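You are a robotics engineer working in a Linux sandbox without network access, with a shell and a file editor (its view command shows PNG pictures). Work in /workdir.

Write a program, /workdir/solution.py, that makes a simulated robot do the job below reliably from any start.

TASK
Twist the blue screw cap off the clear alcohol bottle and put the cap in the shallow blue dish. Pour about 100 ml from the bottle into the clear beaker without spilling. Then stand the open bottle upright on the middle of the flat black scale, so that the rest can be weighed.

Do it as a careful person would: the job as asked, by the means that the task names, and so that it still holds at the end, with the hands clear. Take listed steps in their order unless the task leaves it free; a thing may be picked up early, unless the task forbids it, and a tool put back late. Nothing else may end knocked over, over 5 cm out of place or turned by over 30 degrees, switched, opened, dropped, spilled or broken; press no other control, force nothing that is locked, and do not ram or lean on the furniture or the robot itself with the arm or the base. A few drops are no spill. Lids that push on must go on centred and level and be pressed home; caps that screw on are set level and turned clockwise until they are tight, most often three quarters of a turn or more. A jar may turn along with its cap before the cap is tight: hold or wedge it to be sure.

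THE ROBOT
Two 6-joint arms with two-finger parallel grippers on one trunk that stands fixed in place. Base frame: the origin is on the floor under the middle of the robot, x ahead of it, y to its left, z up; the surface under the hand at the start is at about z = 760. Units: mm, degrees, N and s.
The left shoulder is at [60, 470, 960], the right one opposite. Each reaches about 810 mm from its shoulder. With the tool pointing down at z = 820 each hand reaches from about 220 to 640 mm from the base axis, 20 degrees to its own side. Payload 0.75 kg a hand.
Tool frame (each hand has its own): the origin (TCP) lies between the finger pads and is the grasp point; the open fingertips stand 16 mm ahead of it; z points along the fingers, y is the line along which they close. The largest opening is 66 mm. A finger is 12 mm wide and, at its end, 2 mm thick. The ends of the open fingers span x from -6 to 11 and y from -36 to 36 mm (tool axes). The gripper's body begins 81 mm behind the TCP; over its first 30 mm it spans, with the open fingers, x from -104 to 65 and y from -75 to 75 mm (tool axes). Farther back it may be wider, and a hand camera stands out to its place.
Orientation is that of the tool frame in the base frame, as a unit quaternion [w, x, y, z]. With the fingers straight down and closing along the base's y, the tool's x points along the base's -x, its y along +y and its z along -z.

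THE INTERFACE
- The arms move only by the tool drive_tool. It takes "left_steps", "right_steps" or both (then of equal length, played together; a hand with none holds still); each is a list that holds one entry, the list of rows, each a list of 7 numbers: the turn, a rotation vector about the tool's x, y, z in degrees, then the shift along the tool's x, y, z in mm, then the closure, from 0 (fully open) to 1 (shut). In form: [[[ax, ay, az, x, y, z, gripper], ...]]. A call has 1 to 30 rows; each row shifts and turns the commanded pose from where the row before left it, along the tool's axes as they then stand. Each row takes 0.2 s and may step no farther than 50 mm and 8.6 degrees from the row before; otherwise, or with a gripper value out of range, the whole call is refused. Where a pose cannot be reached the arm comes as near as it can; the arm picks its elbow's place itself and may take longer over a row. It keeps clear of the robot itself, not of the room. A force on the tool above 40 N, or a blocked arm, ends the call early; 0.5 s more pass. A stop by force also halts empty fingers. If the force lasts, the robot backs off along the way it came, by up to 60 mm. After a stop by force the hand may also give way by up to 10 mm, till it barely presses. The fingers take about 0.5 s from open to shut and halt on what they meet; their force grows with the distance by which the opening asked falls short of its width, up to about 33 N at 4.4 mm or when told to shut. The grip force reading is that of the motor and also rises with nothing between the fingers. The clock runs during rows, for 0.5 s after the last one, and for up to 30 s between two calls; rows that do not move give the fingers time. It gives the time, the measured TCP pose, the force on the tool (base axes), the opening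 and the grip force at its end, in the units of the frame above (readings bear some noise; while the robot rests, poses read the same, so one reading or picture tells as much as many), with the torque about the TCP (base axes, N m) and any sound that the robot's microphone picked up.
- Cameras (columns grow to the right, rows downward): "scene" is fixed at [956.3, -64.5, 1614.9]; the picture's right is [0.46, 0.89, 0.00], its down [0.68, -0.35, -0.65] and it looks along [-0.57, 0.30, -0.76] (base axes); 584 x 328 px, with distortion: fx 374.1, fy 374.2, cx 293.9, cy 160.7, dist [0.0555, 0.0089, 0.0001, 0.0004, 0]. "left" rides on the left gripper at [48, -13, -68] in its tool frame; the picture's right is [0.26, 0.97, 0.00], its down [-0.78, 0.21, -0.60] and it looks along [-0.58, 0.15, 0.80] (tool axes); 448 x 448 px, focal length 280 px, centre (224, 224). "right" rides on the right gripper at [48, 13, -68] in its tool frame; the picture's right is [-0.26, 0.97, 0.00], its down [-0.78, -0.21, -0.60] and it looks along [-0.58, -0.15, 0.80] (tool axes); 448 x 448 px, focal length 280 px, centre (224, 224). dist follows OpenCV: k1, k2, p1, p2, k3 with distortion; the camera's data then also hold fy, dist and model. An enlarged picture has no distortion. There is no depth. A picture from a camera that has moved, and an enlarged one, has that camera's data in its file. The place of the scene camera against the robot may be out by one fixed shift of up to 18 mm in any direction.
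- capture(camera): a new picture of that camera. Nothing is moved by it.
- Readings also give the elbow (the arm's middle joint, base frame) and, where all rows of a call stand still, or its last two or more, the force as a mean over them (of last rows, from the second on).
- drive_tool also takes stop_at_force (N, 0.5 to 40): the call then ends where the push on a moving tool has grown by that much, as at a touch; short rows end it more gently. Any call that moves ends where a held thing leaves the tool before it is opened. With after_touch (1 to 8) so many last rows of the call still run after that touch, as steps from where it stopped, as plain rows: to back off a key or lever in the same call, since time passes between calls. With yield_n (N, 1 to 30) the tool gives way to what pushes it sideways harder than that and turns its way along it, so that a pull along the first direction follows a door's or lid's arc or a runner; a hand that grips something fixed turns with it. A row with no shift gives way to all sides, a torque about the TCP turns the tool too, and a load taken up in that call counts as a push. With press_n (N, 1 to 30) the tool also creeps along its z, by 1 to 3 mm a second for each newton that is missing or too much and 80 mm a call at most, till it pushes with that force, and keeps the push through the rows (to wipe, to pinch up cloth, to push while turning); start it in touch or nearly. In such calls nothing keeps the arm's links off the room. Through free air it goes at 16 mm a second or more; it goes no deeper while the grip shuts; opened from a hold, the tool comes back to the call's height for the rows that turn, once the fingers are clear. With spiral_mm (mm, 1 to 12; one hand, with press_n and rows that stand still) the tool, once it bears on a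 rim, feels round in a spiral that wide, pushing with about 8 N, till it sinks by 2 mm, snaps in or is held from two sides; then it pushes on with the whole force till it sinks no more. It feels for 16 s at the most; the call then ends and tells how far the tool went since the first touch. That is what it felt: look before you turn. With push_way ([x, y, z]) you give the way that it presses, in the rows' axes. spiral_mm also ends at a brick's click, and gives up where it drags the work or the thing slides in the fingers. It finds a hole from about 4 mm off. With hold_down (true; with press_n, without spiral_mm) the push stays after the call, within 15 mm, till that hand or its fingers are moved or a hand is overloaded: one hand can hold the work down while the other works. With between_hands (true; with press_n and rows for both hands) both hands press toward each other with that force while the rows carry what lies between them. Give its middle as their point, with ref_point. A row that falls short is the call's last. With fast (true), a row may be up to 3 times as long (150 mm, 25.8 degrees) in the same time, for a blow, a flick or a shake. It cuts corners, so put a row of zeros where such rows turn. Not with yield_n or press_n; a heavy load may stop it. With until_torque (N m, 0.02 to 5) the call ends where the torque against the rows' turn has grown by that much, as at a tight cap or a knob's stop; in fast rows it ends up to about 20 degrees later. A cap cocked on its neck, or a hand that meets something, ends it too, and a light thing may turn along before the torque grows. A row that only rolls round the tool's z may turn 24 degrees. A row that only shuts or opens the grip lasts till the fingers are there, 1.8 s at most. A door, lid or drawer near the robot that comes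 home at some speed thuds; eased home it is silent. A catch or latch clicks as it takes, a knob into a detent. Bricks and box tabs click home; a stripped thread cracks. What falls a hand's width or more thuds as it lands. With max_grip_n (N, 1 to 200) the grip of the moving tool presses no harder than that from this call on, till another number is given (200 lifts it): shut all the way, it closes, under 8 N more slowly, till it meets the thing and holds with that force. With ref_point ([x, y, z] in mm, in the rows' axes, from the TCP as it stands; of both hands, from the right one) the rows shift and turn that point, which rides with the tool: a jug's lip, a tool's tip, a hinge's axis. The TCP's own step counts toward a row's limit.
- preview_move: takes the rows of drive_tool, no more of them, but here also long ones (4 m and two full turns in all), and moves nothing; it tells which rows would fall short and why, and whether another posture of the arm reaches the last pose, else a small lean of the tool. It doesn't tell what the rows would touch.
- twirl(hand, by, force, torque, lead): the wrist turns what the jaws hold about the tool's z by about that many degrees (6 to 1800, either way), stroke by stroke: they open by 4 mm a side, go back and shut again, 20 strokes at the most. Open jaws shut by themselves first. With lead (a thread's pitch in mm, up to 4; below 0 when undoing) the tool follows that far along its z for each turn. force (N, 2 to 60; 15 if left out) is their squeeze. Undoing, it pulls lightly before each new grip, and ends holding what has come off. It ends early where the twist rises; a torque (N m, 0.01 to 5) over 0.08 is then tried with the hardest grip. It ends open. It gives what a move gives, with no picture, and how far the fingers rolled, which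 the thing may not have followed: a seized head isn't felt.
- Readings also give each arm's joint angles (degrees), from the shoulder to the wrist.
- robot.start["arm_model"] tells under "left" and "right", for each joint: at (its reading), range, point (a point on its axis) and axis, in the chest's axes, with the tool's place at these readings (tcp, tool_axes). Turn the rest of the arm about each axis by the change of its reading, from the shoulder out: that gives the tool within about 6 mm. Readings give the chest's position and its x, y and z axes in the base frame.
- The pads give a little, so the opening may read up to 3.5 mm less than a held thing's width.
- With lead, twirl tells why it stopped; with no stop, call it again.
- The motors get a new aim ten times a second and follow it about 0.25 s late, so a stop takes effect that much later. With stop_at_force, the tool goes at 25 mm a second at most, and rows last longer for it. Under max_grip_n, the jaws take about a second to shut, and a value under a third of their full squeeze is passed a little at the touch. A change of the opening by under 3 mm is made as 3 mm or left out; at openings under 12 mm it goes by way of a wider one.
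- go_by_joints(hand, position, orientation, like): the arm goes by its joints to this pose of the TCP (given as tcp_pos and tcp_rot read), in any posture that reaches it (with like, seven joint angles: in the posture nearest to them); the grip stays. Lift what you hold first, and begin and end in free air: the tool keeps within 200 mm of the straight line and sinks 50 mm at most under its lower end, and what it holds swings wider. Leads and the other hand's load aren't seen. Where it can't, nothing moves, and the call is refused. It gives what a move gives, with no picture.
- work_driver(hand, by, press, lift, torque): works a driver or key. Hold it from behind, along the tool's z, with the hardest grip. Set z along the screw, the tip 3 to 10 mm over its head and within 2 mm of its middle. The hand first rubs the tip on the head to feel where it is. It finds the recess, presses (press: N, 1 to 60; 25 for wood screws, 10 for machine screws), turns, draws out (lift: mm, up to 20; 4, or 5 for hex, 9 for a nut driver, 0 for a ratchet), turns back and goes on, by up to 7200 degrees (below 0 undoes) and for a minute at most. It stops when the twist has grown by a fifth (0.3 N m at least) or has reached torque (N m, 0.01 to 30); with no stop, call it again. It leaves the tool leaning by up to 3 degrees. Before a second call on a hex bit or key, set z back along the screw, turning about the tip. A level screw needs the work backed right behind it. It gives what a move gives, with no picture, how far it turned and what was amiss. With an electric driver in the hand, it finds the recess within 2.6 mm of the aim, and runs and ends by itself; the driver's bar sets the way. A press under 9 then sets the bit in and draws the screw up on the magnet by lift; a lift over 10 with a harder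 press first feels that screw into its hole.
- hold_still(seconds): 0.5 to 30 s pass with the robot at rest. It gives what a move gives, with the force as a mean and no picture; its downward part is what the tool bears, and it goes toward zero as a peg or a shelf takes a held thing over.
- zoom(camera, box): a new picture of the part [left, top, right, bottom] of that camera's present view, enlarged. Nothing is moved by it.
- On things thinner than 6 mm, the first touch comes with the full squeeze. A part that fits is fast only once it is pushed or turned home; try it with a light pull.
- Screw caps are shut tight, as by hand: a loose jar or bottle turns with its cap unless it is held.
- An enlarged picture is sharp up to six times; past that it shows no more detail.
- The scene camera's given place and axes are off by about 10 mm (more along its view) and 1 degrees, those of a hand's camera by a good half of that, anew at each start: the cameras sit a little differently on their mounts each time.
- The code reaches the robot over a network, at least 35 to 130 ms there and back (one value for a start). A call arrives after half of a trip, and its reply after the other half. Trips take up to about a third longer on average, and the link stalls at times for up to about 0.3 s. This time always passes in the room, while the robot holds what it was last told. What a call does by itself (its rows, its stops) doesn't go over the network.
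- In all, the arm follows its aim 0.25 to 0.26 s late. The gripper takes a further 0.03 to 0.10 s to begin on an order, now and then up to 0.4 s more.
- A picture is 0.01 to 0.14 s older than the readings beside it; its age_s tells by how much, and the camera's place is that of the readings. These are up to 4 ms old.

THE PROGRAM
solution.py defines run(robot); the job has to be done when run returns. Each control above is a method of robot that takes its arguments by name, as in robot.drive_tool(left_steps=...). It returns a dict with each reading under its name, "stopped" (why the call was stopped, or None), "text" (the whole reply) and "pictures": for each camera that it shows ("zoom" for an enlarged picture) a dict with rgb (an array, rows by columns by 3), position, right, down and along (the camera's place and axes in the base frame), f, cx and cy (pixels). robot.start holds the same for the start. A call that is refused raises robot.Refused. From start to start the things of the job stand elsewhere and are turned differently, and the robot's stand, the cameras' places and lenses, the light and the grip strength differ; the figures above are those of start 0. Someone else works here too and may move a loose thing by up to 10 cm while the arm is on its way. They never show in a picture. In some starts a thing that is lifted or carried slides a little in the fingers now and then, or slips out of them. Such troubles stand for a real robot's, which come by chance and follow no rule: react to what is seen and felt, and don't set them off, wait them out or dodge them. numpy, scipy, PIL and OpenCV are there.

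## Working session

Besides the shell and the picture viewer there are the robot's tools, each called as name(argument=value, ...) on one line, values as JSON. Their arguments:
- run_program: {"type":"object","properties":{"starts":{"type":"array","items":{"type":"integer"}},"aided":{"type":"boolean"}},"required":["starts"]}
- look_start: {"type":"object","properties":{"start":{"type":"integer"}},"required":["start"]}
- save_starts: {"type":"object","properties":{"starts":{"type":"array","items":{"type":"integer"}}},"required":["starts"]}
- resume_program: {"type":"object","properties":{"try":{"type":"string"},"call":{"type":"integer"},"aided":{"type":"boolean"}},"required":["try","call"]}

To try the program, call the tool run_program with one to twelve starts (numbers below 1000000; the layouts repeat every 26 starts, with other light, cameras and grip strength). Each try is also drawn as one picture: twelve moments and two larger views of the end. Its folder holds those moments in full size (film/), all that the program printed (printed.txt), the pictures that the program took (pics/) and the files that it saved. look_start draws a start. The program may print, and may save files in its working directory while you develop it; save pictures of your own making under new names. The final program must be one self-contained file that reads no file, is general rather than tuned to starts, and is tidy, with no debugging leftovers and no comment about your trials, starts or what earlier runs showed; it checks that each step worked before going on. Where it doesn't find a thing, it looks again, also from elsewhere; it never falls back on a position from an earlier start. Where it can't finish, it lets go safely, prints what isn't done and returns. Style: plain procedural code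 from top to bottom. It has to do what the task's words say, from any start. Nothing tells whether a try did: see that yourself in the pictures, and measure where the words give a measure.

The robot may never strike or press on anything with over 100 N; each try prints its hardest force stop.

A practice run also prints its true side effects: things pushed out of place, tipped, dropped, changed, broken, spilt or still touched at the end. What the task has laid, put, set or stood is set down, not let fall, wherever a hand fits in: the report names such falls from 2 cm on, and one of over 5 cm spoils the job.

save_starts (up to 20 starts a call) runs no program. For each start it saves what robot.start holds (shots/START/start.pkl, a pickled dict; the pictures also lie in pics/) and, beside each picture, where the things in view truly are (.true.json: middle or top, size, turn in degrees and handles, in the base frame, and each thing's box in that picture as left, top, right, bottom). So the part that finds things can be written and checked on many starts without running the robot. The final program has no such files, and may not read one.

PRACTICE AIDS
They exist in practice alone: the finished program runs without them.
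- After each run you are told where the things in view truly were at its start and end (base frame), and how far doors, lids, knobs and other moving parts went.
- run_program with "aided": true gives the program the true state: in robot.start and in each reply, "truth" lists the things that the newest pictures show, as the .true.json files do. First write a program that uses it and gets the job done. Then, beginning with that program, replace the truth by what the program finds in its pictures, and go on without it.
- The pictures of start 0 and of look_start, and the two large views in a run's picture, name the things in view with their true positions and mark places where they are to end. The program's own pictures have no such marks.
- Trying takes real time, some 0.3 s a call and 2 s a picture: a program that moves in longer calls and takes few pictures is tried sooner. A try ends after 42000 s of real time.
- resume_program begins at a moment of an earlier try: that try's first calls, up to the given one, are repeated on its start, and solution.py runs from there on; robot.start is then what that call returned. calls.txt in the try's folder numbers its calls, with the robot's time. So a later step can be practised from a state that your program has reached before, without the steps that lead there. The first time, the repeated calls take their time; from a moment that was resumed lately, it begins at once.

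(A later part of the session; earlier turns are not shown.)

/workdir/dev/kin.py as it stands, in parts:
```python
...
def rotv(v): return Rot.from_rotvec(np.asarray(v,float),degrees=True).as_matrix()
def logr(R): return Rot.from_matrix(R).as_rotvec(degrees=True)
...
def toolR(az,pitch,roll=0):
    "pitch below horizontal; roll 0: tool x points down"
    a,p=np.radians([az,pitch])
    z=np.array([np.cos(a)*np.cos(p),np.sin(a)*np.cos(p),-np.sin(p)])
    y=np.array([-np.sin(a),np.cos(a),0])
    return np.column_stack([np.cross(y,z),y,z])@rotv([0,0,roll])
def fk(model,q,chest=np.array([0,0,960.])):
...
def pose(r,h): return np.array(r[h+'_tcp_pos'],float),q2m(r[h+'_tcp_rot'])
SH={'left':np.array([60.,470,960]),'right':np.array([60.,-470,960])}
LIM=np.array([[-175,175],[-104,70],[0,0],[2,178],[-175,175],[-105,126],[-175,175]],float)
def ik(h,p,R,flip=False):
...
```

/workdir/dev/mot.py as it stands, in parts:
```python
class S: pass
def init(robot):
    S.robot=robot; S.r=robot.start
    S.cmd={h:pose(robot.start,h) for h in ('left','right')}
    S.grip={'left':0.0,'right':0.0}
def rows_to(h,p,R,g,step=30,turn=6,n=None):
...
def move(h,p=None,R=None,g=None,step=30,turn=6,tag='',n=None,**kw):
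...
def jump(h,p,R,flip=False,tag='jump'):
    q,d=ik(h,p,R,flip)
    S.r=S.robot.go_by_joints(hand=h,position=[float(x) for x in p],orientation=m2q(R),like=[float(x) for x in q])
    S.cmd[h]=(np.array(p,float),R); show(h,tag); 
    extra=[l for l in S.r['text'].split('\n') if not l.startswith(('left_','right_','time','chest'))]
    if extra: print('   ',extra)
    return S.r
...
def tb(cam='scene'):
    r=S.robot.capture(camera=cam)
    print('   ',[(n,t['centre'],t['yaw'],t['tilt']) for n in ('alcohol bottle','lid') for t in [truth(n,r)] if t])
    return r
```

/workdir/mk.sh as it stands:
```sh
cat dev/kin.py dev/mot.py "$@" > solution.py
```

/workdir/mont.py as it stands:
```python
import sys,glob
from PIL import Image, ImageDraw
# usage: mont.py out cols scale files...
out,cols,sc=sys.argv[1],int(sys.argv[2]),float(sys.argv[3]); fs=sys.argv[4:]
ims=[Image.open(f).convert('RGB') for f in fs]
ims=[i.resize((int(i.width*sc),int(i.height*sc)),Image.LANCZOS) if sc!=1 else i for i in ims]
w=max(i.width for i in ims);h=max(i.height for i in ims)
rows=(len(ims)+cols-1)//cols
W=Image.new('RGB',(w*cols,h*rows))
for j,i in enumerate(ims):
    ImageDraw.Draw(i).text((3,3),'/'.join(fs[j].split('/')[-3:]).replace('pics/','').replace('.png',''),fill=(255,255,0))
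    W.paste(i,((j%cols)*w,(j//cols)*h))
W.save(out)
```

resume_program(try="runs/007_start10", call=10, aided=true)

```text
start 10: the program ran to its end; ended at 28 s after 28 calls; force stops 0; side effects: bottle is still touched; picture: runs/009_start10/film.png
truly, at the start (base frame, mm): alcohol bottle middle [348.0, 111.0, 854.0], turned -62.0 degrees; spare dish top [553.0, 20.0, 764.0], turned -90.0 degrees; lab beaker middle [531.0, -111.0, 807.0], turned 8.0 degrees; bench scale pan top [376.0, -70.0, 778.0], turned -90.0 degrees; lid middle [348.0, 111.0, 943.0], turned -62.0 degrees; count button middle [253.0, 148.0, 810.0], slid to -0.0 (shut 0.0, open 6.0); zero button middle [253.0, 108.0, 808.0], slid to -0.0 (shut 0.0, open 4.0); bench scale tare button middle [272.0, -125.0, 779.0], slid to -0.0 (shut 0.0, open 2.0); test button middle [430.0, 285.0, 828.0], slid to -0.0 (shut 0.0, open 4.0); bench scale middle [358.0, -70.0, 769.0], turned -90.0 degrees; tester hood middle [536.0, 340.0, 862.0], turned to -0.0 degrees (shut 0.0, open 100.0); tester power switch middle [430.0, 400.0, 825.0], turned to 0.0 degrees (shut 0.0, open 24.0); lens cleaning brush middle [500.0, -225.0, 776.0], turned 2.0 degrees; greased lens barrel middle [442.0, -420.0, 872.0], turned -136.0 degrees; spare blue dish middle [553.0, 20.0, 772.0], turned -90.0 degrees; greased lens barrel middle [487.0, -410.0, 872.0], turned 155.0 degrees
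truly, at the end (base frame, mm): alcohol bottle middle [350.0, 108.0, 894.0], turned -63.0 degrees; spare dish top [553.0, 20.0, 764.0], turned -90.0 degrees; lab beaker middle [531.0, -111.0, 807.0], turned 8.0 degrees; bench scale pan top [376.0, -70.0, 778.0], turned -90.0 degrees; lid middle [351.0, 112.0, 983.0], turned -63.0 degrees; test button middle [430.0, 285.0, 828.0], slid to -0.0 (shut 0.0, open 4.0); bench scale middle [358.0, -70.0, 769.0], turned -90.0 degrees; spare blue dish middle [553.0, 20.0, 772.0], turned -90.0 degrees; bench scale tare button middle [272.0, -125.0, 779.0], slid to -0.0 (shut 0.0, open 2.0); tester hood middle [536.0, 340.0, 862.0], turned to -0.0 degrees (shut 0.0, open 100.0); tester power switch middle [430.0, 400.0, 825.0], turned to 0.0 degrees (shut 0.0, open 24.0); alcohol pump middle [704.0, 80.0, 918.0], slid to -0.0 (shut 0.0, open 13.0); lens cleaning brush middle [500.0, -225.0, 776.0], turned 2.0 degrees; alcohol dispenser middle [730.0, 80.0, 823.0], turned -90.0 degrees; grease pump middle [701.0, -80.0, 938.0], slid to -0.0 (shut 0.0, open 13.0)
truly, parts that move: count button slides from 0 (shut) to 6 (open) mm: -0 at the start, -0 to -0 on the way, -0 at the end; zero button slides from 0 (shut) to 4 (open) mm: -0 at the start, -0 to -0 on the way, -0 at the end; bench scale tare button slides from 0 (shut) to 2 (open) mm: -0 at the start, -0 to -0 on the way, -0 at the end; test button slides from 0 (shut) to 4 (open) mm: -0 at the start, -0 to -0 on the way, -0 at the end; tester hood turns from 0 (shut) to 100 (open) degrees: -0 at the start, -0 to -0 on the way, -0 at the end; tester power switch turns from 0 (shut) to 24 (open) degrees: 0 at the start, 0 to 0 on the way, 0 at the end; alcohol pump slides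 from 0 (shut) to 13 (open) mm: -0 at the start, -0 to -0 on the way, -0 at the end; grease pump slides from 0 (shut) to 13 (open) mm: -0 at the start, -0 to -0 on the way, -0 at the end
 dw=[ 0.2  0.  -0.1] F=[-4.4 -8.1  8. ] T=[-0.41, 0.22, 0.03] w=66.0 gf=0.0 q=[62.3, 41.1, 0.0, 92.5, -2.8, -32.7, 2.1] 
    [('alcohol bottle', [348.0, 111.0, 854.0], -62.0, 0), ('lid', [348.0, 111.0, 943.0], -62.0, 0)]
down       t=18.7 r p=[359.5 112.5 887.5] dp=[-1.  -0.1 -1.9] dw=[-0.3  0.2 -0. ] F=[-4.3 -9.4  7.7] T=[-0.46, 0.18, 0.05] w=66.0 gf=0.1 q=[62.3, 42.8, 0.0, 92.3, -2.8, -33.7, 1.9] 
    [('alcohol bottle', [348.0, 111.0, 854.0], -62.0, 0), ('lid', [348.0, 111.0, 943.0], -62.0, 0)]
down       t=19.7 r p=[359.1 111.8 875.5] dp=[-1.4 -0.8 -3.9] dw=[-0.6  0.4 -0.1] F=[ -6.3 -12.5   6.7] T=[-0.39, 0.16, 0.04] w=66.0 gf=0.0 q=[62.3, 44.3, 0.0, 92.2, -2.6, -34.9, 1.8] 
    [('alcohol bottle', [348.0, 111.0, 854.0], -62.0, 0), ('lid', [348.0, 111.0, 943.0], -62.0, 0)]
down       t=20.7 r p=[359.3 111.8 866.1] dp=[-1.2 -0.8 -3.3] dw=[-0.3  0.4 -0.1] F=[ -7.2 -11.    8.3] T=[-0.39, 0.26, -0.07] w=66.0 gf=0.1 q=[62.3, 45.6, 0.0, 91.9, -2.6, -36.1, 1.8] 
    [('alcohol bottle', [348.0, 111.0, 854.0], -62.0, 0), ('lid', [348.0, 111.0, 943.0], -62.0, 0)]
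down       t=21.7 r p=[359.6 112.4 856.2] dp=[-0.9 -0.2 -3.2] dw=[-0.4  0.3 -0. ] F=[ -5.5 -12.4   8. ] T=[-0.42, 0.17, 0.05] w=66.0 gf=0.0 q=[62.3, 47.1, 0.0, 91.3, -2.5, -36.9, 1.7] 
    [('alcohol bottle', [348.0, 111.0, 854.0], -62.0, 0), ('lid', [348.0, 111.0, 943.0], -62.0, 0)]
down       t=22.7 r p=[359.8 112.4 848.2] dp=[-0.7 -0.2 -1.2] dw=[-0.3  0.3 -0.3] F=[ -5.1 -11.1   8.4] T=[-0.44, 0.19, 0.06] w=66.0 gf=0.1 q=[62.3, 48.3, 0.0, 91.0, -2.3, -37.9, 1.5] 
    [('alcohol bottle', [348.0, 111.0, 854.0], -62.0, 0), ('lid', [348.0, 111.0, 943.0], -62.0, 0)]
down       t=23.7 r p=[359.5 112.  837.4] dp=[-1.  -0.6 -2. ] dw=[-0.3  0.3 -0.1] F=[-6.1 -9.7  8.3] T=[-0.38, 0.23, -0.05] w=66.0 gf=0.1 q=[62.3, 49.8, 0.0, 90.5, -2.3, -38.9, 1.5] 
    [('alcohol bottle', [348.0, 111.0, 854.0], -62.0, 0), ('lid', [348.0, 111.0, 943.0], -62.0, 0)]
shut       t=25.9 r p=[359.4 112.4 837.2] dp=[-1.1 -0.2 -2.2] dw=[-0.2  0.2  0.1] F=[-4.9 -8.4  4.9] T=[0.11, -0.05, -0.13] w=61.0 gf=32.2 q=[62.3, 50.0, 0.0, 90.4, -2.6, -39.2, 1.7] 
    [('alcohol bottle', [349.0, 111.0, 854.0], -62.0, 0), ('lid', [349.0, 111.0, 943.0], -62.0, 0)]
lift       t=28.1 r p=[360.  109.7 876.7] dp=[ -0.5  -2.9 -42.7] dw=[-3.3  1.7 -0.4] F=[  9.7  16.1 -17.7] T=[0.38, -0.27, 0.06] w=60.7 gf=32.5 q=[62.3, 42.8, 0.0, 92.2, -2.1, -30.3, 1.4] 
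    [('alcohol bottle', [350.0, 108.0, 894.0], -63.0, 3), ('lid', [351.0, 112.0, 983.0], -63.0, 3)]
```

```bash
cd /workdir; grep -v "alcohol bottle" runs/009_start10/printed.txt | head -8 | cut -c1-220; python3 mont.py /tmp/a.png 3 1.0 $(ls runs/009_start10/pics/*_right.png | tail -12 | sed -n '1p;4p;6p;10p;11p;12p')
```

```text
side       t=11.2 r p=[335.2  64.3 868.6] dp=[-0.9  1.  -0.8] dw=[-0.1 -0.  -0.1] F=[ -6.4 -11.7   6.2] T=[0.33, -0.07, -0.02] w=66.0 gf=0.1 q=[62.2, 39.2, 0.0, 106.4, -2.2, -44.6, 1.0] 
up         t=12.1 r p=[336.9  65.6 908.2] dp=[  0.8   2.3 -21.2] dw=[-1.5  0.6 -0.2] F=[  5.8  11.4 -10.8] T=[0.34, -0.16, -0.01] w=66.0 gf=0.1 q=[62.2, 32.8, 0.0, 106.5, -2.5, -36.7, 1.4] 
wait       t=12.9 r p=[336.8  65.4 908.2] dp=[  0.7   2.1 -21.2] dw=[-1.7  0.8 -0.2] F=[  5.4  12.3 -11.1] T=[0.39, -0.14, -0.04] w=66.0 gf=0.1 q=[62.2, 32.8, 0.0, 106.5, -2.5, -36.5, 1.5] 
fwd        t=14.7 r p=[360.5 110.1 928.5] dp=[-0.  -2.5 -0.9] dw=[-0.  -0.  -0.2] F=[ -7.9 -13.8   4.8] T=[0.39, -0.17, -0.02] w=66.0 gf=0.0 q=[62.1, 37.4, 0.0, 93.2, -3.1, -29.6, 2.1] 
down       t=15.7 r p=[361.  111.1 918. ] dp=[ 0.5 -1.5 -1.4] dw=[-0.3  0.1 -0.1] F=[-6.5 -9.   5.7] T=[-0.41, 0.18, -0.06] w=66.0 gf=0.0 q=[62.1, 38.8, 0.0, 92.8, -3.1, -30.2, 2.2] 
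down       t=16.7 r p=[361.  111.  908.8] dp=[ 0.5 -1.6 -0.6] dw=[-0.4  0.2 -0.2] F=[ -4.6 -10.2   5.9] T=[-0.41, 0.14, 0.03] w=66.0 gf=0.1 q=[62.1, 39.9, 0.0, 92.8, -3.0, -31.3, 2.1] 
down       t=17.7 r p=[360.3 112.8 902.3] dp=[-0.2  0.2  2.9] dw=[ 0.2  0.  -0.1] F=[-4.4 -8.1  8. ] T=[-0.41, 0.22, 0.03] w=66.0 gf=0.0 q=[62.3, 41.1, 0.0, 92.5, -2.8, -32.7, 2.1] 
down       t=18.7 r p=[359.5 112.5 887.5] dp=[-1.  -0.1 -1.9] dw=[-0.3  0.2 -0. ] F=[-4.3 -9.4  7.7] T=[-0.46, 0.18, 0.05] w=66.0 gf=0.1 q=[62.3, 42.8, 0.0, 92.3, -2.8, -33.7, 1.9] 
```

View /tmp/a.png

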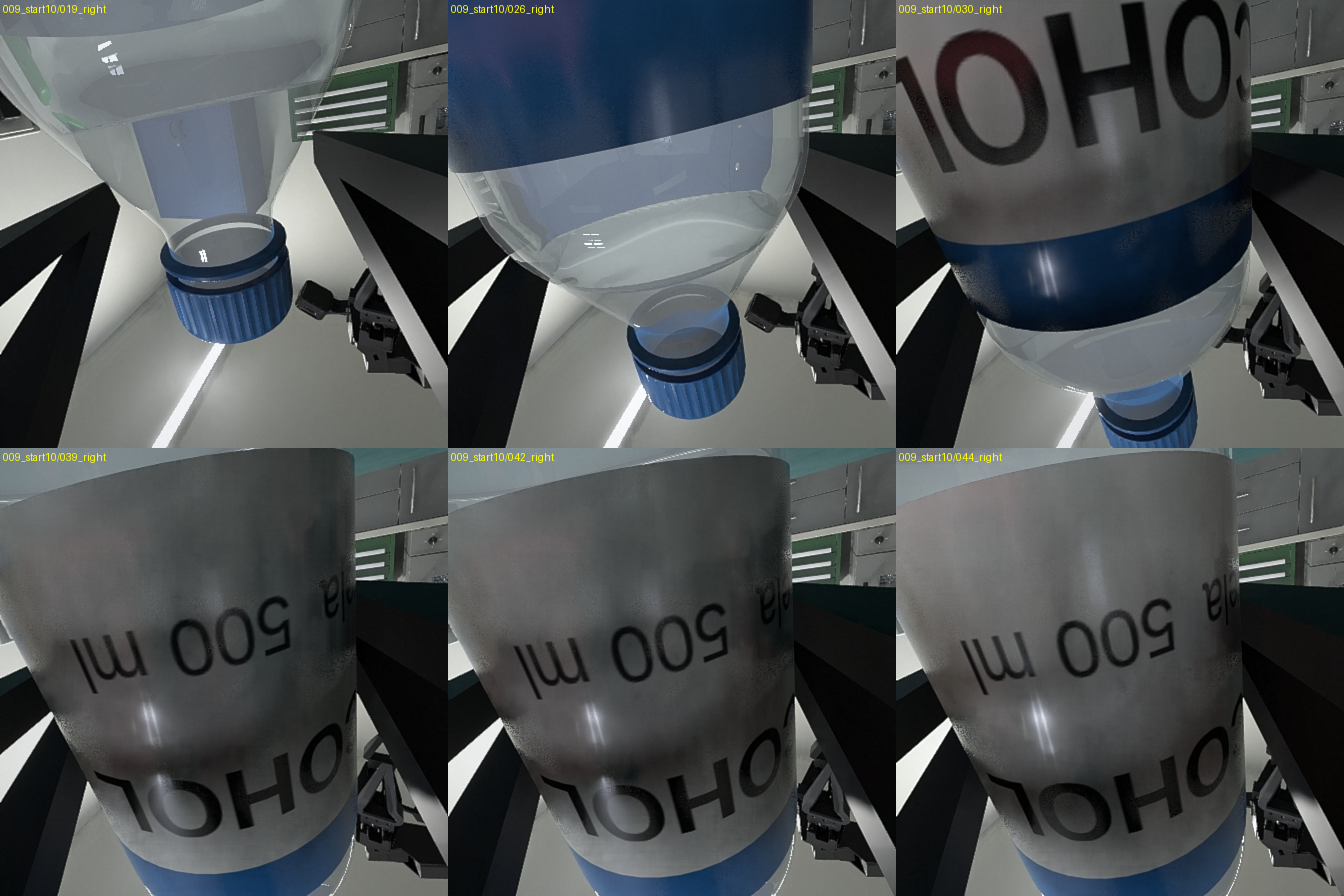

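```bash
cd /workdir; cat > dev/e3.py <<'E'
def run(robot):
    init(robot)
    rng=np.random.default_rng(0)
    def log(h,flip):
        q,d=ik(h,*S.cmd[h],flip); qm=np.array(S.r[h+'_joint angles']); q2,_=ik(h,*pose(S.r,h),flip)
        LOG.append((h,q,qm,q2,S.r[h+'_force'],S.r[h+'_torque'],S.r['time']))
    LOG=[]
    global show
    show=lambda *a:None
    for h,p,R,flip in (('left',[400,330,1050],toolR(-20,85),False),('right',[380,-50,1000],toolR(53,0),True)):
        jump(h,p,R,flip); log(h,flip)
        q0,_=ik(h,p,R,flip); q=q0.copy()
        m=robot.start['arm_model'][h]
        for amp in [1]*10+[0.3]*10+[0.1]*10:
            q=q+amp*np.array([8,5,0,6,15,10,25])*rng.uniform(-1,1,7)-0.5*amp*(q-q0)
            P,RR,_=fk(m,q); RR=Rot.from_matrix(RR).as_matrix()
            move(h,P,RR,step=20,turn=5); log(h,flip)
            if rng.random()<.25:
                S.r=robot.hold_still(seconds=2); log(h,flip)
        if h=='left': jump(h,[300,500,1050],toolR(0,85))
    pickle.dump(LOG,open('log.pkl','wb'))
E
sh mk.sh dev/e3.py
```

```text
(no output)
```

run_program(starts=[10])

```text
start 10: the program ran to its end; ended at 112 s after 79 calls; force stops 0; side effects: none; picture: runs/010_start10/film.png
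truly, at the start (base frame, mm): alcohol bottle middle [348.0, 111.0, 854.0], turned -62.0 degrees; spare dish top [553.0, 20.0, 764.0], turned -90.0 degrees; lab beaker middle [531.0, -111.0, 807.0], turned 8.0 degrees; bench scale pan top [376.0, -70.0, 778.0], turned -90.0 degrees; lid middle [348.0, 111.0, 943.0], turned -62.0 degrees; count button middle [253.0, 148.0, 810.0], slid to -0.0 (shut 0.0, open 6.0); zero button middle [253.0, 108.0, 808.0], slid to -0.0 (shut 0.0, open 4.0); bench scale tare button middle [272.0, -125.0, 779.0], slid to -0.0 (shut 0.0, open 2.0); test button middle [430.0, 285.0, 828.0], slid to -0.0 (shut 0.0, open 4.0); bench scale middle [358.0, -70.0, 769.0], turned -90.0 degrees; tester hood middle [536.0, 340.0, 862.0], turned to -0.0 degrees (shut 0.0, open 100.0); tester power switch middle [430.0, 400.0, 825.0], turned to 0.0 degrees (shut 0.0, open 24.0); lens cleaning brush middle [500.0, -225.0, 776.0], turned 2.0 degrees; greased lens barrel middle [442.0, -420.0, 872.0], turned -136.0 degrees; spare blue dish middle [553.0, 20.0, 772.0], turned -90.0 degrees; greased lens barrel middle [487.0, -410.0, 872.0], turned 155.0 degrees
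truly, at the end (base frame, mm): alcohol bottle middle [348.0, 111.0, 854.0], turned -62.0 degrees; spare dish top [553.0, 20.0, 764.0], turned -90.0 degrees; lab beaker middle [531.0, -111.0, 807.0], turned 8.0 degrees; bench scale pan top [376.0, -70.0, 778.0], turned -90.0 degrees; lid middle [348.0, 111.0, 943.0], turned -62.0 degrees; bench scale middle [358.0, -70.0, 769.0], turned -90.0 degrees; zero button middle [253.0, 108.0, 808.0], slid to -0.0 (shut 0.0, open 4.0); bench scale tare button middle [272.0, -125.0, 779.0], slid to -0.0 (shut 0.0, open 2.0); count button middle [253.0, 148.0, 810.0], slid to -0.0 (shut 0.0, open 6.0); tester power switch middle [430.0, 400.0, 825.0], turned to 0.0 degrees (shut 0.0, open 24.0); spare blue dish middle [553.0, 20.0, 772.0], turned -90.0 degrees; test button middle [430.0, 285.0, 828.0], slid to -0.0 (shut 0.0, open 4.0); lens cleaning brush middle [500.0, -225.0, 776.0], turned 2.0 degrees; tester hood middle [536.0, 340.0, 862.0], turned to -0.0 degrees (shut 0.0, open 100.0); grease pump middle [701.0, -80.0, 938.0], slid to -0.0 (shut 0.0, open 13.0); alcohol pump middle [704.0, 80.0, 918.0], slid to -0.0 (shut 0.0, open 13.0)
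truly, parts that move: count button slides from 0 (shut) to 6 (open) mm: -0 at the start, -0 to -0 on the way, -0 at the end; zero button slides from 0 (shut) to 4 (open) mm: -0 at the start, -0 to -0 on the way, -0 at the end; bench scale tare button slides from 0 (shut) to 2 (open) mm: -0 at the start, -0 to -0 on the way, -0 at the end; test button slides from 0 (shut) to 4 (open) mm: -0 at the start, -0 to -0 on the way, -0 at the end; tester hood turns from 0 (shut) to 100 (open) degrees: -0 at the start, -0 to -0 on the way, -0 at the end; tester power switch turns from 0 (shut) to 24 (open) degrees: 0 at the start, 0 to 0 on the way, 0 at the end; alcohol pump slides from 0 (shut) to 13 (open) mm: -0 at the start, -0 to -0 on the way, -0 at the end; grease pump slides from 0 (shut) to 13 (open) mm: -0 at the start, -0 to -0 on the way, -0 at the end
```

```bash
cd /workdir; ls runs/010_start10; python3 -c "import matplotlib; print(matplotlib.__version__)"; cat > /tmp/t.py <<'E'
exec(open('dev/kin.py').read())
L=pickle.load(open('runs/010_start10/log.pkl','rb'))
np.set_printoptions(precision=2,suppress=True,formatter={'float':lambda x:f'{x:5.2f}'})
J=[0,1,3,4,5,6]
prev=None
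for i,(h,q,qm,q2,F,T,t) in enumerate(L):
    if prev is not None and prev[0]==h and (h=='right' or i<16):
        print(h[0],'dcmd',np.clip((q-prev[1])[J],-9,9),'dq',np.clip((q2-prev[3])[J],-9,9),'err',(q2-q)[J])
    prev=(h,q,qm,q2)
E
python3 /tmp/t.py
```

```text
calls.txt
film
film.png
log.pkl
pics
printed.txt
solution.py
l dcmd [ 2.21 -2.29 -5.81  9.00  8.20  5.39] dq [ 1.63 -2.68 -4.58  9.00  7.65  4.89] err [-0.56  1.65  1.03 -0.20 -0.22 -0.55]
l dcmd [-0.40  5.51 -3.08  6.01 -9.00  8.82] dq [ 0.08  4.10 -3.90  5.57 -9.00  9.00] err [-0.08  0.25  0.21 -0.64  0.98 -0.05]
l dcmd [ 0.00  0.00  0.00  0.00  0.00  0.00] dq [-0.04  0.04 -0.06  0.30 -0.22  0.02] err [-0.12  0.29  0.15 -0.34  0.76 -0.03]
l dcmd [ 4.91 -1.18  3.51 -9.00 -4.92  1.46] dq [ 4.71  0.12  3.32 -9.00 -5.41  1.20] err [-0.33  1.59 -0.04  0.54  0.26 -0.29]
l dcmd [-1.51 -2.17  8.45  8.79  8.07  1.62] dq [-1.12 -1.87  8.54  7.99  7.33  1.57] err [ 0.06  1.89  0.05 -0.26 -0.47 -0.34]
l dcmd [-8.44  2.29 -3.82 -1.61  8.82  9.00] dq [-8.20  0.62 -3.03 -1.22  8.98  9.00] err [ 0.30  0.23  0.84  0.13 -0.30 -0.36]
l dcmd [ 2.76 -2.85 -1.57 -3.60  4.41 -9.00] dq [ 2.25 -1.19 -1.59 -3.47  4.38 -9.00] err [-0.21  1.89  0.82  0.26 -0.34  0.31]
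l dcmd [-6.42  3.69 -1.98  9.00 -9.00 -8.95] dq [-6.27  1.96 -2.24  9.00 -9.00 -9.00] err [-0.07  0.16  0.56 -0.31  0.95  0.01]
l dcmd [ 0.00  0.00  0.00  0.00  0.00  0.00] dq [-0.11 -0.03  0.07  0.21 -0.39 -0.06] err [-0.18  0.13  0.64 -0.09  0.55 -0.04]
l dcmd [ 2.65  1.48 -3.23 -7.78 -4.41 -9.00] dq [ 2.59  1.35 -3.07 -7.48 -4.31 -9.00] err [-0.24 -0.01  0.80  0.20  0.65  0.02]
l dcmd [-1.10 -0.50  9.00 -5.09 -4.07  9.00] dq [-0.79  0.06  8.22 -5.04 -4.61  9.00] err [ 0.07  0.55 -0.04  0.26  0.11 -0.52]
l dcmd [ 1.72  2.57 -1.66  5.10  9.00  9.00] dq [ 1.63  2.23 -1.17  4.75  9.00  9.00] err [-0.02  0.21  0.46 -0.08 -0.01 -0.21]
l dcmd [ 1.78 -0.99  1.05 -1.08  0.80  0.22] dq [ 1.61  0.15  0.18 -0.89  0.89  0.34] err [-0.19  1.35 -0.42  0.11  0.08 -0.09]
l dcmd [-1.57 -0.14  1.55 -4.52  1.46  4.24] dq [-1.07 -0.14  1.55 -4.36  1.63  4.47] err [ 0.31  1.36 -0.41  0.28  0.26  0.14]
l dcmd [-1.17  0.61  0.79  0.34 -2.55  0.92] dq [-1.24  0.10  0.77  0.01 -2.18  0.57] err [ 0.25  0.85 -0.43 -0.06  0.63 -0.21]
r dcmd [-5.07  4.65 -0.24  9.00  1.99  7.79] dq [-5.20  4.34  0.35  9.00  2.07  7.41] err [ 0.01 -0.09  0.55 -0.25  0.30 -0.37]
r dcmd [-4.42  1.03 -1.98  9.00  4.60 -4.60] dq [-4.21  1.21 -1.76  9.00  4.16 -3.97] err [ 0.22  0.09  0.77 -0.24 -0.14  0.26]
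r dcmd [ 9.00 -6.96  4.57 -0.77 -6.88  9.00] dq [ 9.00 -4.68  4.04 -0.77 -6.72  9.00] err [-0.30  2.37  0.23 -0.24  0.02 -0.02]
r dcmd [ 0.00  0.00  0.00  0.00  0.00  0.00] dq [ 0.12 -0.15  0.04  0.18  0.08 -0.13] err [-0.18  2.22  0.28 -0.06  0.10 -0.15]
r dcmd [-2.85 -0.18 -5.83 -9.00 -9.00  4.01] dq [-2.65 -0.34 -5.28 -9.00 -9.00  4.11] err [ 0.02  2.06  0.83 -0.17  0.57 -0.05]
r dcmd [-5.00  2.77  7.51  7.04  3.54  9.00] dq [-5.01  0.40  6.73  6.94  3.35  9.00] err [ 0.01 -0.31  0.04 -0.28  0.38 -0.06]
r dcmd [ 3.33  1.89 -2.31  4.08  7.30 -9.00] dq [ 3.25  2.12 -1.59  4.39  7.04 -9.00] err [-0.07 -0.08  0.76  0.03  0.11  0.22]
r dcmd [ 2.74 -5.65 -5.98 -9.00 -1.80 -7.21] dq [ 2.73 -3.11 -6.12 -9.00 -1.76 -7.31] err [-0.08  2.47  0.63  0.48  0.15  0.12]
r dcmd [-5.80  5.57  6.01  7.80  2.19 -9.00] dq [-5.69  2.89  5.35  6.93  2.34 -9.00] err [ 0.03 -0.21 -0.03 -0.39  0.29  0.21]
r dcmd [ 4.24  1.71  2.88  6.92 -3.56 -4.85] dq [ 3.81  1.89  2.72  6.78 -3.10 -4.71] err [-0.40 -0.03 -0.19 -0.53  0.75  0.34]
r dcmd [ 5.06 -3.01 -6.79 -4.67 -3.19 -1.45] dq [ 5.22 -0.73 -5.61 -3.95 -3.73 -1.49] err [-0.24  2.25  1.00  0.18  0.21  0.30]
r dcmd [-0.15 -0.32 -1.17 -0.97 -0.19 -0.45] dq [ 0.09 -0.15 -1.36 -0.67 -0.14 -0.59] err [-0.00  2.42  0.80  0.48  0.26  0.16]
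r dcmd [-1.09 -0.73 -0.59 -2.48 -1.99 -0.56] dq [-0.95 -0.78 -0.77 -2.63 -1.41 -0.49] err [ 0.14  2.37  0.62  0.33  0.84  0.23]
r dcmd [ 1.12  0.06  0.79 -6.60  2.44  7.82] dq [ 1.02 -0.06 -0.02 -6.35  1.75  7.20] err [ 0.04  2.25 -0.19  0.58  0.14 -0.39]
r dcmd [ 0.10 -1.40  0.74 -2.17  3.75  9.00] dq [ 0.04 -1.43  0.79 -2.76  3.81  9.00] err [-0.02  2.23 -0.13 -0.01  0.21 -0.30]
r dcmd [ 0.00  0.00  0.00  0.00  0.00  0.00] dq [-0.05 -0.07  0.10 -0.19  0.02  0.23] err [-0.07  2.16 -0.03 -0.20  0.23 -0.08]
r dcmd [-0.02  0.68 -0.32  1.04  2.64 -0.44] dq [ 0.03 -0.08  0.06  0.89  2.05 -0.09] err [-0.01  1.41  0.35 -0.35 -0.37  0.26]
r dcmd [ 0.00  0.00  0.00  0.00  0.00  0.00] dq [ 0.10 -0.00 -0.05  0.33  0.06 -0.28] err [ 0.09  1.40  0.30 -0.02 -0.31 -0.02]
r dcmd [ 1.10  0.24 -0.47 -4.90 -3.05  3.20] dq [ 1.10 -0.04 -0.29 -4.46 -1.89  2.81] err [ 0.09  1.12  0.48  0.42  0.85 -0.40]
r dcmd [ 0.00  0.00  0.00  0.00  0.00  0.00] dq [ 0.05  0.06 -0.14 -0.11 -0.16  0.02] err [ 0.14  1.18  0.34  0.31  0.69 -0.38]
r dcmd [ 1.67 -1.23  0.10 -2.73  1.79  3.67] dq [ 1.48 -0.06 -0.03 -2.83  1.24  3.73] err [-0.06  2.35  0.21  0.21  0.14 -0.33]
r dcmd [-2.86 -0.31  0.20 -4.04 -1.81  7.64] dq [-2.67 -0.36  0.01 -4.44 -1.16  8.16] err [ 0.14  2.30  0.02 -0.20  0.79  0.19]
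r dcmd [ 0.00  0.00  0.00  0.00  0.00  0.00] dq [-0.12 -0.07  0.01 -0.29 -0.06  0.22] err [ 0.02  2.22  0.03 -0.49  0.73  0.41]
r dcmd [ 1.26  1.15  0.31  3.62  1.39  4.87] dq [ 1.36 -0.01  0.23  4.28  0.59  4.02] err [ 0.12  1.06 -0.05  0.18 -0.07 -0.44]
r dcmd [ 0.30  1.25 -0.77  2.38 -2.39 -2.02] dq [ 0.12  0.51 -0.00  2.07 -2.03 -1.43] err [-0.06  0.32  0.71 -0.14  0.29  0.14]
r dcmd [-0.70  0.38 -0.43 -0.60  1.13 -1.38] dq [-0.52  0.35 -0.49 -0.41  0.84 -1.20] err [ 0.12  0.30  0.65  0.05  0.00  0.32]
r dcmd [-0.71  0.01  0.45  1.41  0.24  2.28] dq [-0.63  0.22 -0.08  0.91  0.26  1.92] err [ 0.21  0.51  0.12 -0.44  0.02 -0.04]
r dcmd [ 0.29  0.31 -0.01 -0.02 -0.46  1.14] dq [-0.03 -0.06  0.06  0.31  0.03  1.00] err [-0.12  0.14  0.19 -0.10  0.51 -0.18]
r dcmd [ 0.00  0.00  0.00  0.00  0.00  0.00] dq [-0.01  0.02  0.07 -0.11 -0.06 -0.00] err [-0.13  0.17  0.26 -0.22  0.45 -0.18]
r dcmd [-0.04 -0.06  0.48 -1.28  0.35 -0.73] dq [ 0.12  0.03  0.20 -0.90  0.15 -0.23] err [ 0.04  0.25 -0.02  0.17  0.24  0.32]
r dcmd [ 0.15 -0.01  0.17 -0.16 -0.34 -1.62] dq [ 0.12  0.02  0.13  0.01 -0.08 -1.89] err [ 0.01  0.28 -0.06  0.33  0.50  0.05]
r dcmd [ 0.14 -0.40  0.34  0.06  0.79 -0.25] dq [ 0.06  0.03  0.23 -0.50  0.14 -0.12] err [-0.07  0.70 -0.17 -0.22 -0.15  0.19]
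r dcmd [-0.57 -0.41  0.53  0.50 -0.20  0.21] dq [-0.48 -0.02  0.58  0.28  0.04  0.13] err [ 0.01  1.10 -0.12 -0.44  0.09  0.12]
r dcmd [ 0.55 -0.16  0.54  1.12 -0.83 -1.69] dq [ 0.08  0.00  0.54  0.71 -0.04 -1.01] err [-0.46  1.26 -0.12 -0.84  0.88  0.80]
r dcmd [ 0.28  0.06 -0.40 -0.10  0.75 -1.51] dq [ 0.72  0.04  0.01  0.98 -0.22 -2.06] err [-0.03  1.23  0.28  0.24 -0.09  0.25]
r dcmd [ 0.00  0.00  0.00  0.00  0.00  0.00] dq [ 0.06 -0.03 -0.04  0.07  0.07 -0.05] err [ 0.03  1.20  0.24  0.31 -0.02  0.20]
r dcmd [-0.11 -0.35  0.41  0.85 -0.12 -1.05] dq [-0.00 -0.02  0.00  0.31  0.28 -0.88] err [ 0.14  1.53 -0.17 -0.22  0.39  0.38]Traceback (most recent call last):
  File "<string>", line 1, in <module>
    import matplotlib; print(matplotlib.__version__)
    ^^^^^^^^^^^^^^^^^
ModuleNotFoundError: No module named 'matplotlib'
```

```bash
cd /workdir; cat > dev/e4.py <<'E'
def run(robot):
    init(robot)
    global show
    show=lambda *a:None
    jump('left',[250,520,1100],toolR(-20,70))
    jump('right',[330,-150,1150],toolR(35,100))
    tb('right')
    robot.capture(camera='scene')
    jump('right',[330,-420,1150],toolR(10,30))
    jump('left',[330,170,1150],toolR(-40,100))
    tb('left')
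    jump('left',[380,450,1200],toolR(0,20))
    robot.capture(camera='scene')
    for h in ('left','right'):
        for g in (0,0.3,0.6,1):
            move(h,g=g,n=4); print(h,S.r[h+'_gripper_width']); robot.capture(camera=h)
E
sh mk.sh dev/e4.py
```

```text
(no output)
```

run_program(starts=[11], aided=true)

```text
start 11: the program crashed; ended at 3 s after 2 calls; force stops 0; side effects: none; picture: runs/011_start11/film.png
truly, at the start (base frame, mm): alcohol bottle middle [355.0, 129.0, 854.0], turned -15.0 degrees; spare dish top [591.0, 20.0, 764.0], turned -90.0 degrees; lab beaker middle [571.0, -118.0, 807.0], turned -90.0 degrees; bench scale pan top [414.0, -70.0, 778.0], turned -90.0 degrees; lid middle [355.0, 129.0, 943.0], turned -15.0 degrees; count button middle [253.0, 148.0, 810.0], slid to -0.0 (shut 0.0, open 6.0); zero button middle [253.0, 108.0, 808.0], slid to -0.0 (shut 0.0, open 4.0); bench scale tare button middle [310.0, -125.0, 779.0], slid to -0.0 (shut 0.0, open 2.0); bench scale middle [396.0, -70.0, 769.0], turned -90.0 degrees; test button middle [430.0, 285.0, 828.0], slid to -0.0 (shut 0.0, open 4.0); lens cleaning brush middle [500.0, -225.0, 776.0], turned 2.0 degrees; greased lens barrel middle [442.0, -420.0, 872.0], turned -136.0 degrees; tester hood middle [536.0, 340.0, 862.0], turned to -0.0 degrees (shut 0.0, open 100.0); tester power switch middle [430.0, 400.0, 825.0], turned to 0.0 degrees (shut 0.0, open 24.0); greased lens barrel middle [487.0, -410.0, 872.0], turned 154.0 degrees; grease pump middle [701.0, -80.0, 938.0], slid to -0.0 (shut 0.0, open 13.0)
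truly, at the end (base frame, mm): alcohol bottle middle [355.0, 129.0, 854.0], turned -15.0 degrees; spare dish top [591.0, 20.0, 764.0], turned -90.0 degrees; lab beaker middle [571.0, -118.0, 807.0], turned -90.0 degrees; bench scale pan top [414.0, -70.0, 778.0], turned -90.0 degrees; lid middle [355.0, 129.0, 943.0], turned -15.0 degrees; bench scale tare button middle [310.0, -125.0, 779.0], slid to -0.0 (shut 0.0, open 2.0); bench scale middle [396.0, -70.0, 769.0], turned -90.0 degrees; zero button middle [253.0, 108.0, 808.0], slid to -0.0 (shut 0.0, open 4.0); tester power switch middle [430.0, 400.0, 825.0], turned to 0.0 degrees (shut 0.0, open 24.0); count button middle [253.0, 148.0, 810.0], slid to -0.0 (shut 0.0, open 6.0); lens cleaning brush middle [500.0, -225.0, 776.0], turned 2.0 degrees; test button middle [430.0, 285.0, 828.0], slid to -0.0 (shut 0.0, open 4.0); greased lens barrel middle [442.0, -420.0, 872.0], turned -136.0 degrees; tester hood middle [536.0, 340.0, 862.0], turned to -0.0 degrees (shut 0.0, open 100.0); greased lens barrel middle [487.0, -410.0, 872.0], turned 154.0 degrees; grease pump middle [701.0, -80.0, 938.0], slid to -0.0 (shut 0.0, open 13.0)
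truly, parts that move: count button slides from 0 (shut) to 6 (open) mm: -0 at the start, -0 to -0 on the way, -0 at the end; zero button slides from 0 (shut) to 4 (open) mm: -0 at the start, -0 to -0 on the way, -0 at the end; bench scale tare button slides from 0 (shut) to 2 (open) mm: -0 at the start, -0 to -0 on the way, -0 at the end; test button slides from 0 (shut) to 4 (open) mm: -0 at the start, -0 to -0 on the way, -0 at the end; tester hood turns from 0 (shut) to 100 (open) degrees: -0 at the start, -0 to -0 on the way, -0 at the end; tester power switch turns from 0 (shut) to 24 (open) degrees: 0 at the start, 0 to 0 on the way, 0 at the end; grease pump slides from 0 (shut) to 13 (open) mm: -0 at the start, -0 to -0 on the way, -0 at the end
Traceback (most recent call last):
  File "solution.py", line 107, in run
    jump('right',[330,-150,1150],toolR(35,100))
    ~~~~^^^^^^^^^^^^^^^^^^^^^^^^^^^^^^^^^^^^^^^
  File "solution.py", line 84, in jump
    S.r=S.robot.go_by_joints(hand=h,position=[float(x) for x in p],orientation=m2q(R),like=[float(x) for x in q])
        ~~~~~~~~~~~~~~~~~~~~^^^^^^^^^^^^^^^^^^^^^^^^^^^^^^^^^^^^^^^^^^^^^^^^^^^^^^^^^^^^^^^^^^^^^^^^^^^^^^^^^^^^^
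Refused: it found no way there; nothing moved
```

```bash
cd /workdir; cat >> dev/kin.py <<'E'
def fk0(h,q):
    m=-1 if h=='left' else 1
    A=rotv([0,0,m*q[0]]); B=A@rotv([0,q[1],0]); C=B@rotv([0,q[3],0])
    R=C@rotv([0,0,m*q[4]])@rotv([0,q[5],0])@rotv([0,0,m*q[6]])
    return SH[h]+B@[59.5,0,300]+C@[0,0,300]+199.7*R[:,2],R
def margin(h,p,R,flip):
    q,d=ik(h,p,R,flip)
    m=np.minimum(q-LIM[:,0],LIM[:,1]-q); m[2]=99
    return min(m.min(),(605-d)/2)
E
cat >> dev/mot.py <<'E'
EDGE0=np.array([[0.2,2.2,0,0.75,0.3,0.7,0.3],[-0.2,0.0,0,-0.1,-0.3,-0.15,-0.3]])
def qnow(h): return np.array(S.r[h+'_joint angles'],float)
def go(h,path,g=None,step=15,turn=4,learn=True,tag='go',**kw):
    "path: list of (p,R) read poses to pass; dead band compensated"
    if not hasattr(S,'edge'): S.edge={k:EDGE0.copy() for k in SH}
    if g is not None: S.grip[h]=g
    p0,R0=pose(S.r,h); q=qnow(h); flip=q[5]<0
    qs=[]
    for p,R in path:
        w=logr(R0.T@R); n=max(1,int(np.ceil(max(np.linalg.norm(p-p0)/step,np.linalg.norm(w)/turn))))
        for i in range(1,n+1): qs.append(ik(h,p0+(p-p0)*i/n,R0@rotv(w*i/n),flip)[0])
        p0,R0=p,R
    qc=ik(h,*S.cmd[h],flip)[0]; held=ik(h,*pose(S.r,h),flip)[0]; way=np.zeros(7); rows=[]; E=S.edge[h]
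    for qd in qs:
        d=qd-held; mv=np.abs(d)>0.08
        way[mv]=np.sign(d[mv]); held[mv]=qd[mv]
        qc=np.where(mv,qd-np.where(way>0,E[1],E[0]),qc)
        P,RR=fk0(h,qc); rows+=rows_to(h,P,RR,S.grip[h],45,8); S.cmd[h]=(P,RR)
    for i in range(0,len(rows),30):
        S.r=S.robot.drive_tool(**{h+'_steps':[rows[i:i+30]]},**kw)
        if S.r['stopped']: break
    err=ik(h,*pose(S.r,h),flip)[0]-qc
    if learn and not S.r['stopped']:
        E[1][way>0]=err[way>0]; E[0][way<0]=err[way<0]
    p,R=pose(S.r,h); r=S.r
    print(f"{tag:8s} t={r['time']} {h[0]} p={p} miss={p-p0} {logr(R@R0.T)} F={np.array(r[h+'_force'])} w={r[h+'_gripper_width']} q={qnow(h)[[0,1,3,4,5,6]].round().astype(int)} {r['stopped'] or ''}")
    extra=[l for l in S.r['text'].split('\n') if not l.startswith(('left_','right_','time','chest')) and 'joints allow' not in l]
    if extra: print('   ',extra)
    if S.r['stopped'] or any('short' in l for l in extra): S.cmd[h]=pose(S.r,h)
    return np.linalg.norm(p-p0),np.linalg.norm(logr(R@R0.T))
def reach(h,p,R,tol=1.5,tries=3,**kw):
    for i in range(tries):
        d,a=go(h,[(np.array(p,float),R)],**kw)
        if S.r['stopped'] or (d<tol and a<1.0): break
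E
cat > dev/e4.py <<'E'
def run(robot):
    init(robot)
    global show
    show=lambda *a:None
    jump('left',[250,560,1100],toolR(10,70))
    jump('right',[300,-170,1130],toolR(40,85))
    tb('right')
    robot.capture(camera='scene')
    jump('right',[520,-50,1130],toolR(40,50,165))
    tb('right')
    jump('right',[450,-450,1200],toolR(5,25))
    jump('left',[300,230,1130],toolR(-35,85))
    tb('left')
    jump('left',[480,130,1160],toolR(-40,45,-165))
    tb('left')
    jump('left',[450,450,1200],toolR(-5,25))
    robot.capture(camera='scene')
    for h in ('left','right'):
        for g in (0,0.3,0.6,1):
            move(h,g=g,n=4); print(h,S.r[h+'_gripper_width']); robot.capture(camera=h)
E
sh mk.sh dev/e4.py; python3 - <<'E'
exec(open('/workdir/dev/kin.py').read())
for a in [('left',[250,560,1100],toolR(10,70)),('right',[300,-170,1130],toolR(40,85)),('right',[520,-50,1130],toolR(40,50,165)),('right',[450,-450,1200],toolR(5,25)),('left',[300,230,1130],toolR(-35,85)),('left',[480,130,1160],toolR(-40,45,-165))]:
    print(ik(*a),margin(*a,False), fk0(a[0],ik(*a)[0])[0])
E
```

```text
(array([-32.5, -40.2,   0. , 118.7,   7.6,  83.1, -22.2]), np.float64(358.5091834471995)) 42.94678812661846 [ 250.  560. 1100.]
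(array([51.9,  3.2,  0. , 72.8, -1. , 99.1, 11.7]), np.float64(520.4875056437858)) 26.86853472153095 [ 300. -170. 1130.]
(array([ 43. ,  33. ,   0. ,  36.8,  -2.1,  70.3, 168. ]), np.float64(590.7767201281047)) 6.989630725090194 [ 520.  -50. 1130.]
(array([  1.2, -28.1,   0. , 112. ,   6.7,  31.3,  -7.4]), np.float64(386.2963598615018)) 66.00424339354596 [ 450. -450. 1200.]
(array([45.5, -5.7,  0. , 83.3, -0.9, 97.5, 10.4]), np.float64(489.88193023544227)) 28.500858226981933 [ 300.  230. 1130.]
(array([ 38.6,   8.7,   0. ,  71. ,   1.2,  55.3, 163.4]), np.float64(525.1446637035021)) 11.634636713107426 [ 480.  130. 1160.]
```

run_program(starts=[11], aided=true)

```text
start 11: the program ran to its end; ended at 31 s after 29 calls; force stops 0; side effects: none; picture: runs/012_start11/film.png
truly, at the start (base frame, mm): alcohol bottle middle [355.0, 129.0, 854.0], turned -15.0 degrees; spare dish top [591.0, 20.0, 764.0], turned -90.0 degrees; lab beaker middle [571.0, -118.0, 807.0], turned -90.0 degrees; bench scale pan top [414.0, -70.0, 778.0], turned -90.0 degrees; lid middle [355.0, 129.0, 943.0], turned -15.0 degrees; count button middle [253.0, 148.0, 810.0], slid to -0.0 (shut 0.0, open 6.0); zero button middle [253.0, 108.0, 808.0], slid to -0.0 (shut 0.0, open 4.0); bench scale tare button middle [310.0, -125.0, 779.0], slid to -0.0 (shut 0.0, open 2.0); bench scale middle [396.0, -70.0, 769.0], turned -90.0 degrees; test button middle [430.0, 285.0, 828.0], slid to -0.0 (shut 0.0, open 4.0); lens cleaning brush middle [500.0, -225.0, 776.0], turned 2.0 degrees; greased lens barrel middle [442.0, -420.0, 872.0], turned -136.0 degrees; tester hood middle [536.0, 340.0, 862.0], turned to -0.0 degrees (shut 0.0, open 100.0); tester power switch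 middle [430.0, 400.0, 825.0], turned to 0.0 degrees (shut 0.0, open 24.0); greased lens barrel middle [487.0, -410.0, 872.0], turned 154.0 degrees; grease pump middle [701.0, -80.0, 938.0], slid to -0.0 (shut 0.0, open 13.0)
truly, at the end (base frame, mm): alcohol bottle middle [355.0, 129.0, 854.0], turned -15.0 degrees; lab beaker middle [571.0, -118.0, 807.0], turned -90.0 degrees; bench scale pan top [414.0, -70.0, 778.0], turned -90.0 degrees; greased lens barrel middle [452.0, -464.0, 872.0], turned -128.0 degrees; greased lens barrel middle [442.0, -420.0, 872.0], turned -136.0 degrees; greased lens barrel middle [497.0, -454.0, 872.0], turned -67.0 degrees; greased lens barrel middle [487.0, -410.0, 872.0], turned 154.0 degrees; greased lens barrel middle [462.0, -508.0, 872.0], turned -8.0 degrees; greased lens barrel middle [507.0, -498.0, 872.0], turned -133.0 degrees; top blister tray middle [412.0, -497.0, 862.0], turned -77.0 degrees; greased lens barrel middle [472.0, -552.0, 872.0], turned -137.0 degrees; greased lens barrel middle [517.0, -542.0, 872.0], turned 8.0 degrees; stacked blister tray middle [412.0, -497.0, 842.0], turned -77.0 degrees; tester hood middle [536.0, 340.0, 862.0], turned to -0.0 degrees (shut 0.0, open 100.0); stacked blister tray middle [412.0, -497.0, 822.0], turned -77.0 degrees; tester power switch middle [430.0, 400.0, 825.0], turned to 0.0 degrees (shut 0.0, open 24.0)
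truly, parts that move: count button slides from 0 (shut) to 6 (open) mm: -0 at the start, -0 to -0 on the way, -0 at the end; zero button slides from 0 (shut) to 4 (open) mm: -0 at the start, -0 to -0 on the way, -0 at the end; bench scale tare button slides from 0 (shut) to 2 (open) mm: -0 at the start, -0 to -0 on the way, -0 at the end; test button slides from 0 (shut) to 4 (open) mm: -0 at the start, -0 to -0 on the way, -0 at the end; tester hood turns from 0 (shut) to 100 (open) degrees: -0 at the start, -0 to -0 on the way, -0 at the end; tester power switch turns from 0 (shut) to 24 (open) degrees: 0 at the start, 0 to 0 on the way, 0 at the end; grease pump slides from 0 (shut) to 13 (open) mm: -0 at the start, -0 to -0 on the way, -0 at the end; alcohol pump slides from 0 (shut) to 13 (open) mm: -0 at the start, -0 to -0 on the way, -0 at the end
    [('alcohol bottle', [355.0, 129.0, 854.0], -15.0, 0), ('lid', [355.0, 129.0, 943.0], -15.0, 0)]
    [('alcohol bottle', [355.0, 129.0, 854.0], -15.0, 0), ('lid', [355.0, 129.0, 943.0], -15.0, 0)]
    [('alcohol bottle', [355.0, 129.0, 854.0], -15.0, 0), ('lid', [355.0, 129.0, 943.0], -15.0, 0)]
    [('alcohol bottle', [355.0, 129.0, 854.0], -15.0, 0), ('lid', [355.0, 129.0, 943.0], -15.0, 0)]
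left 65.9
left 46.1
left 25.9
left 0.0
right 65.9
right 46.1
right 25.9
right 0.0
```

```bash
cd /workdir; ls runs/012_start11/pics/*.png | xargs -n1 basename | tr '\n' ' '; python3 mont.py /tmp/a.png 4 1.0 $(ls runs/012_start11/pics/*_{left,right}.png | grep -v 000_ | sort)
```

```text
000_left.png 000_right.png 000_scene.png 003_right.png 004_scene.png 006_right.png 010_left.png 013_left.png 015_scene.png 017_left.png 019_left.png 021_left.png 024_left.png 026_right.png 028_right.png 030_right.png 033_right.png 
```

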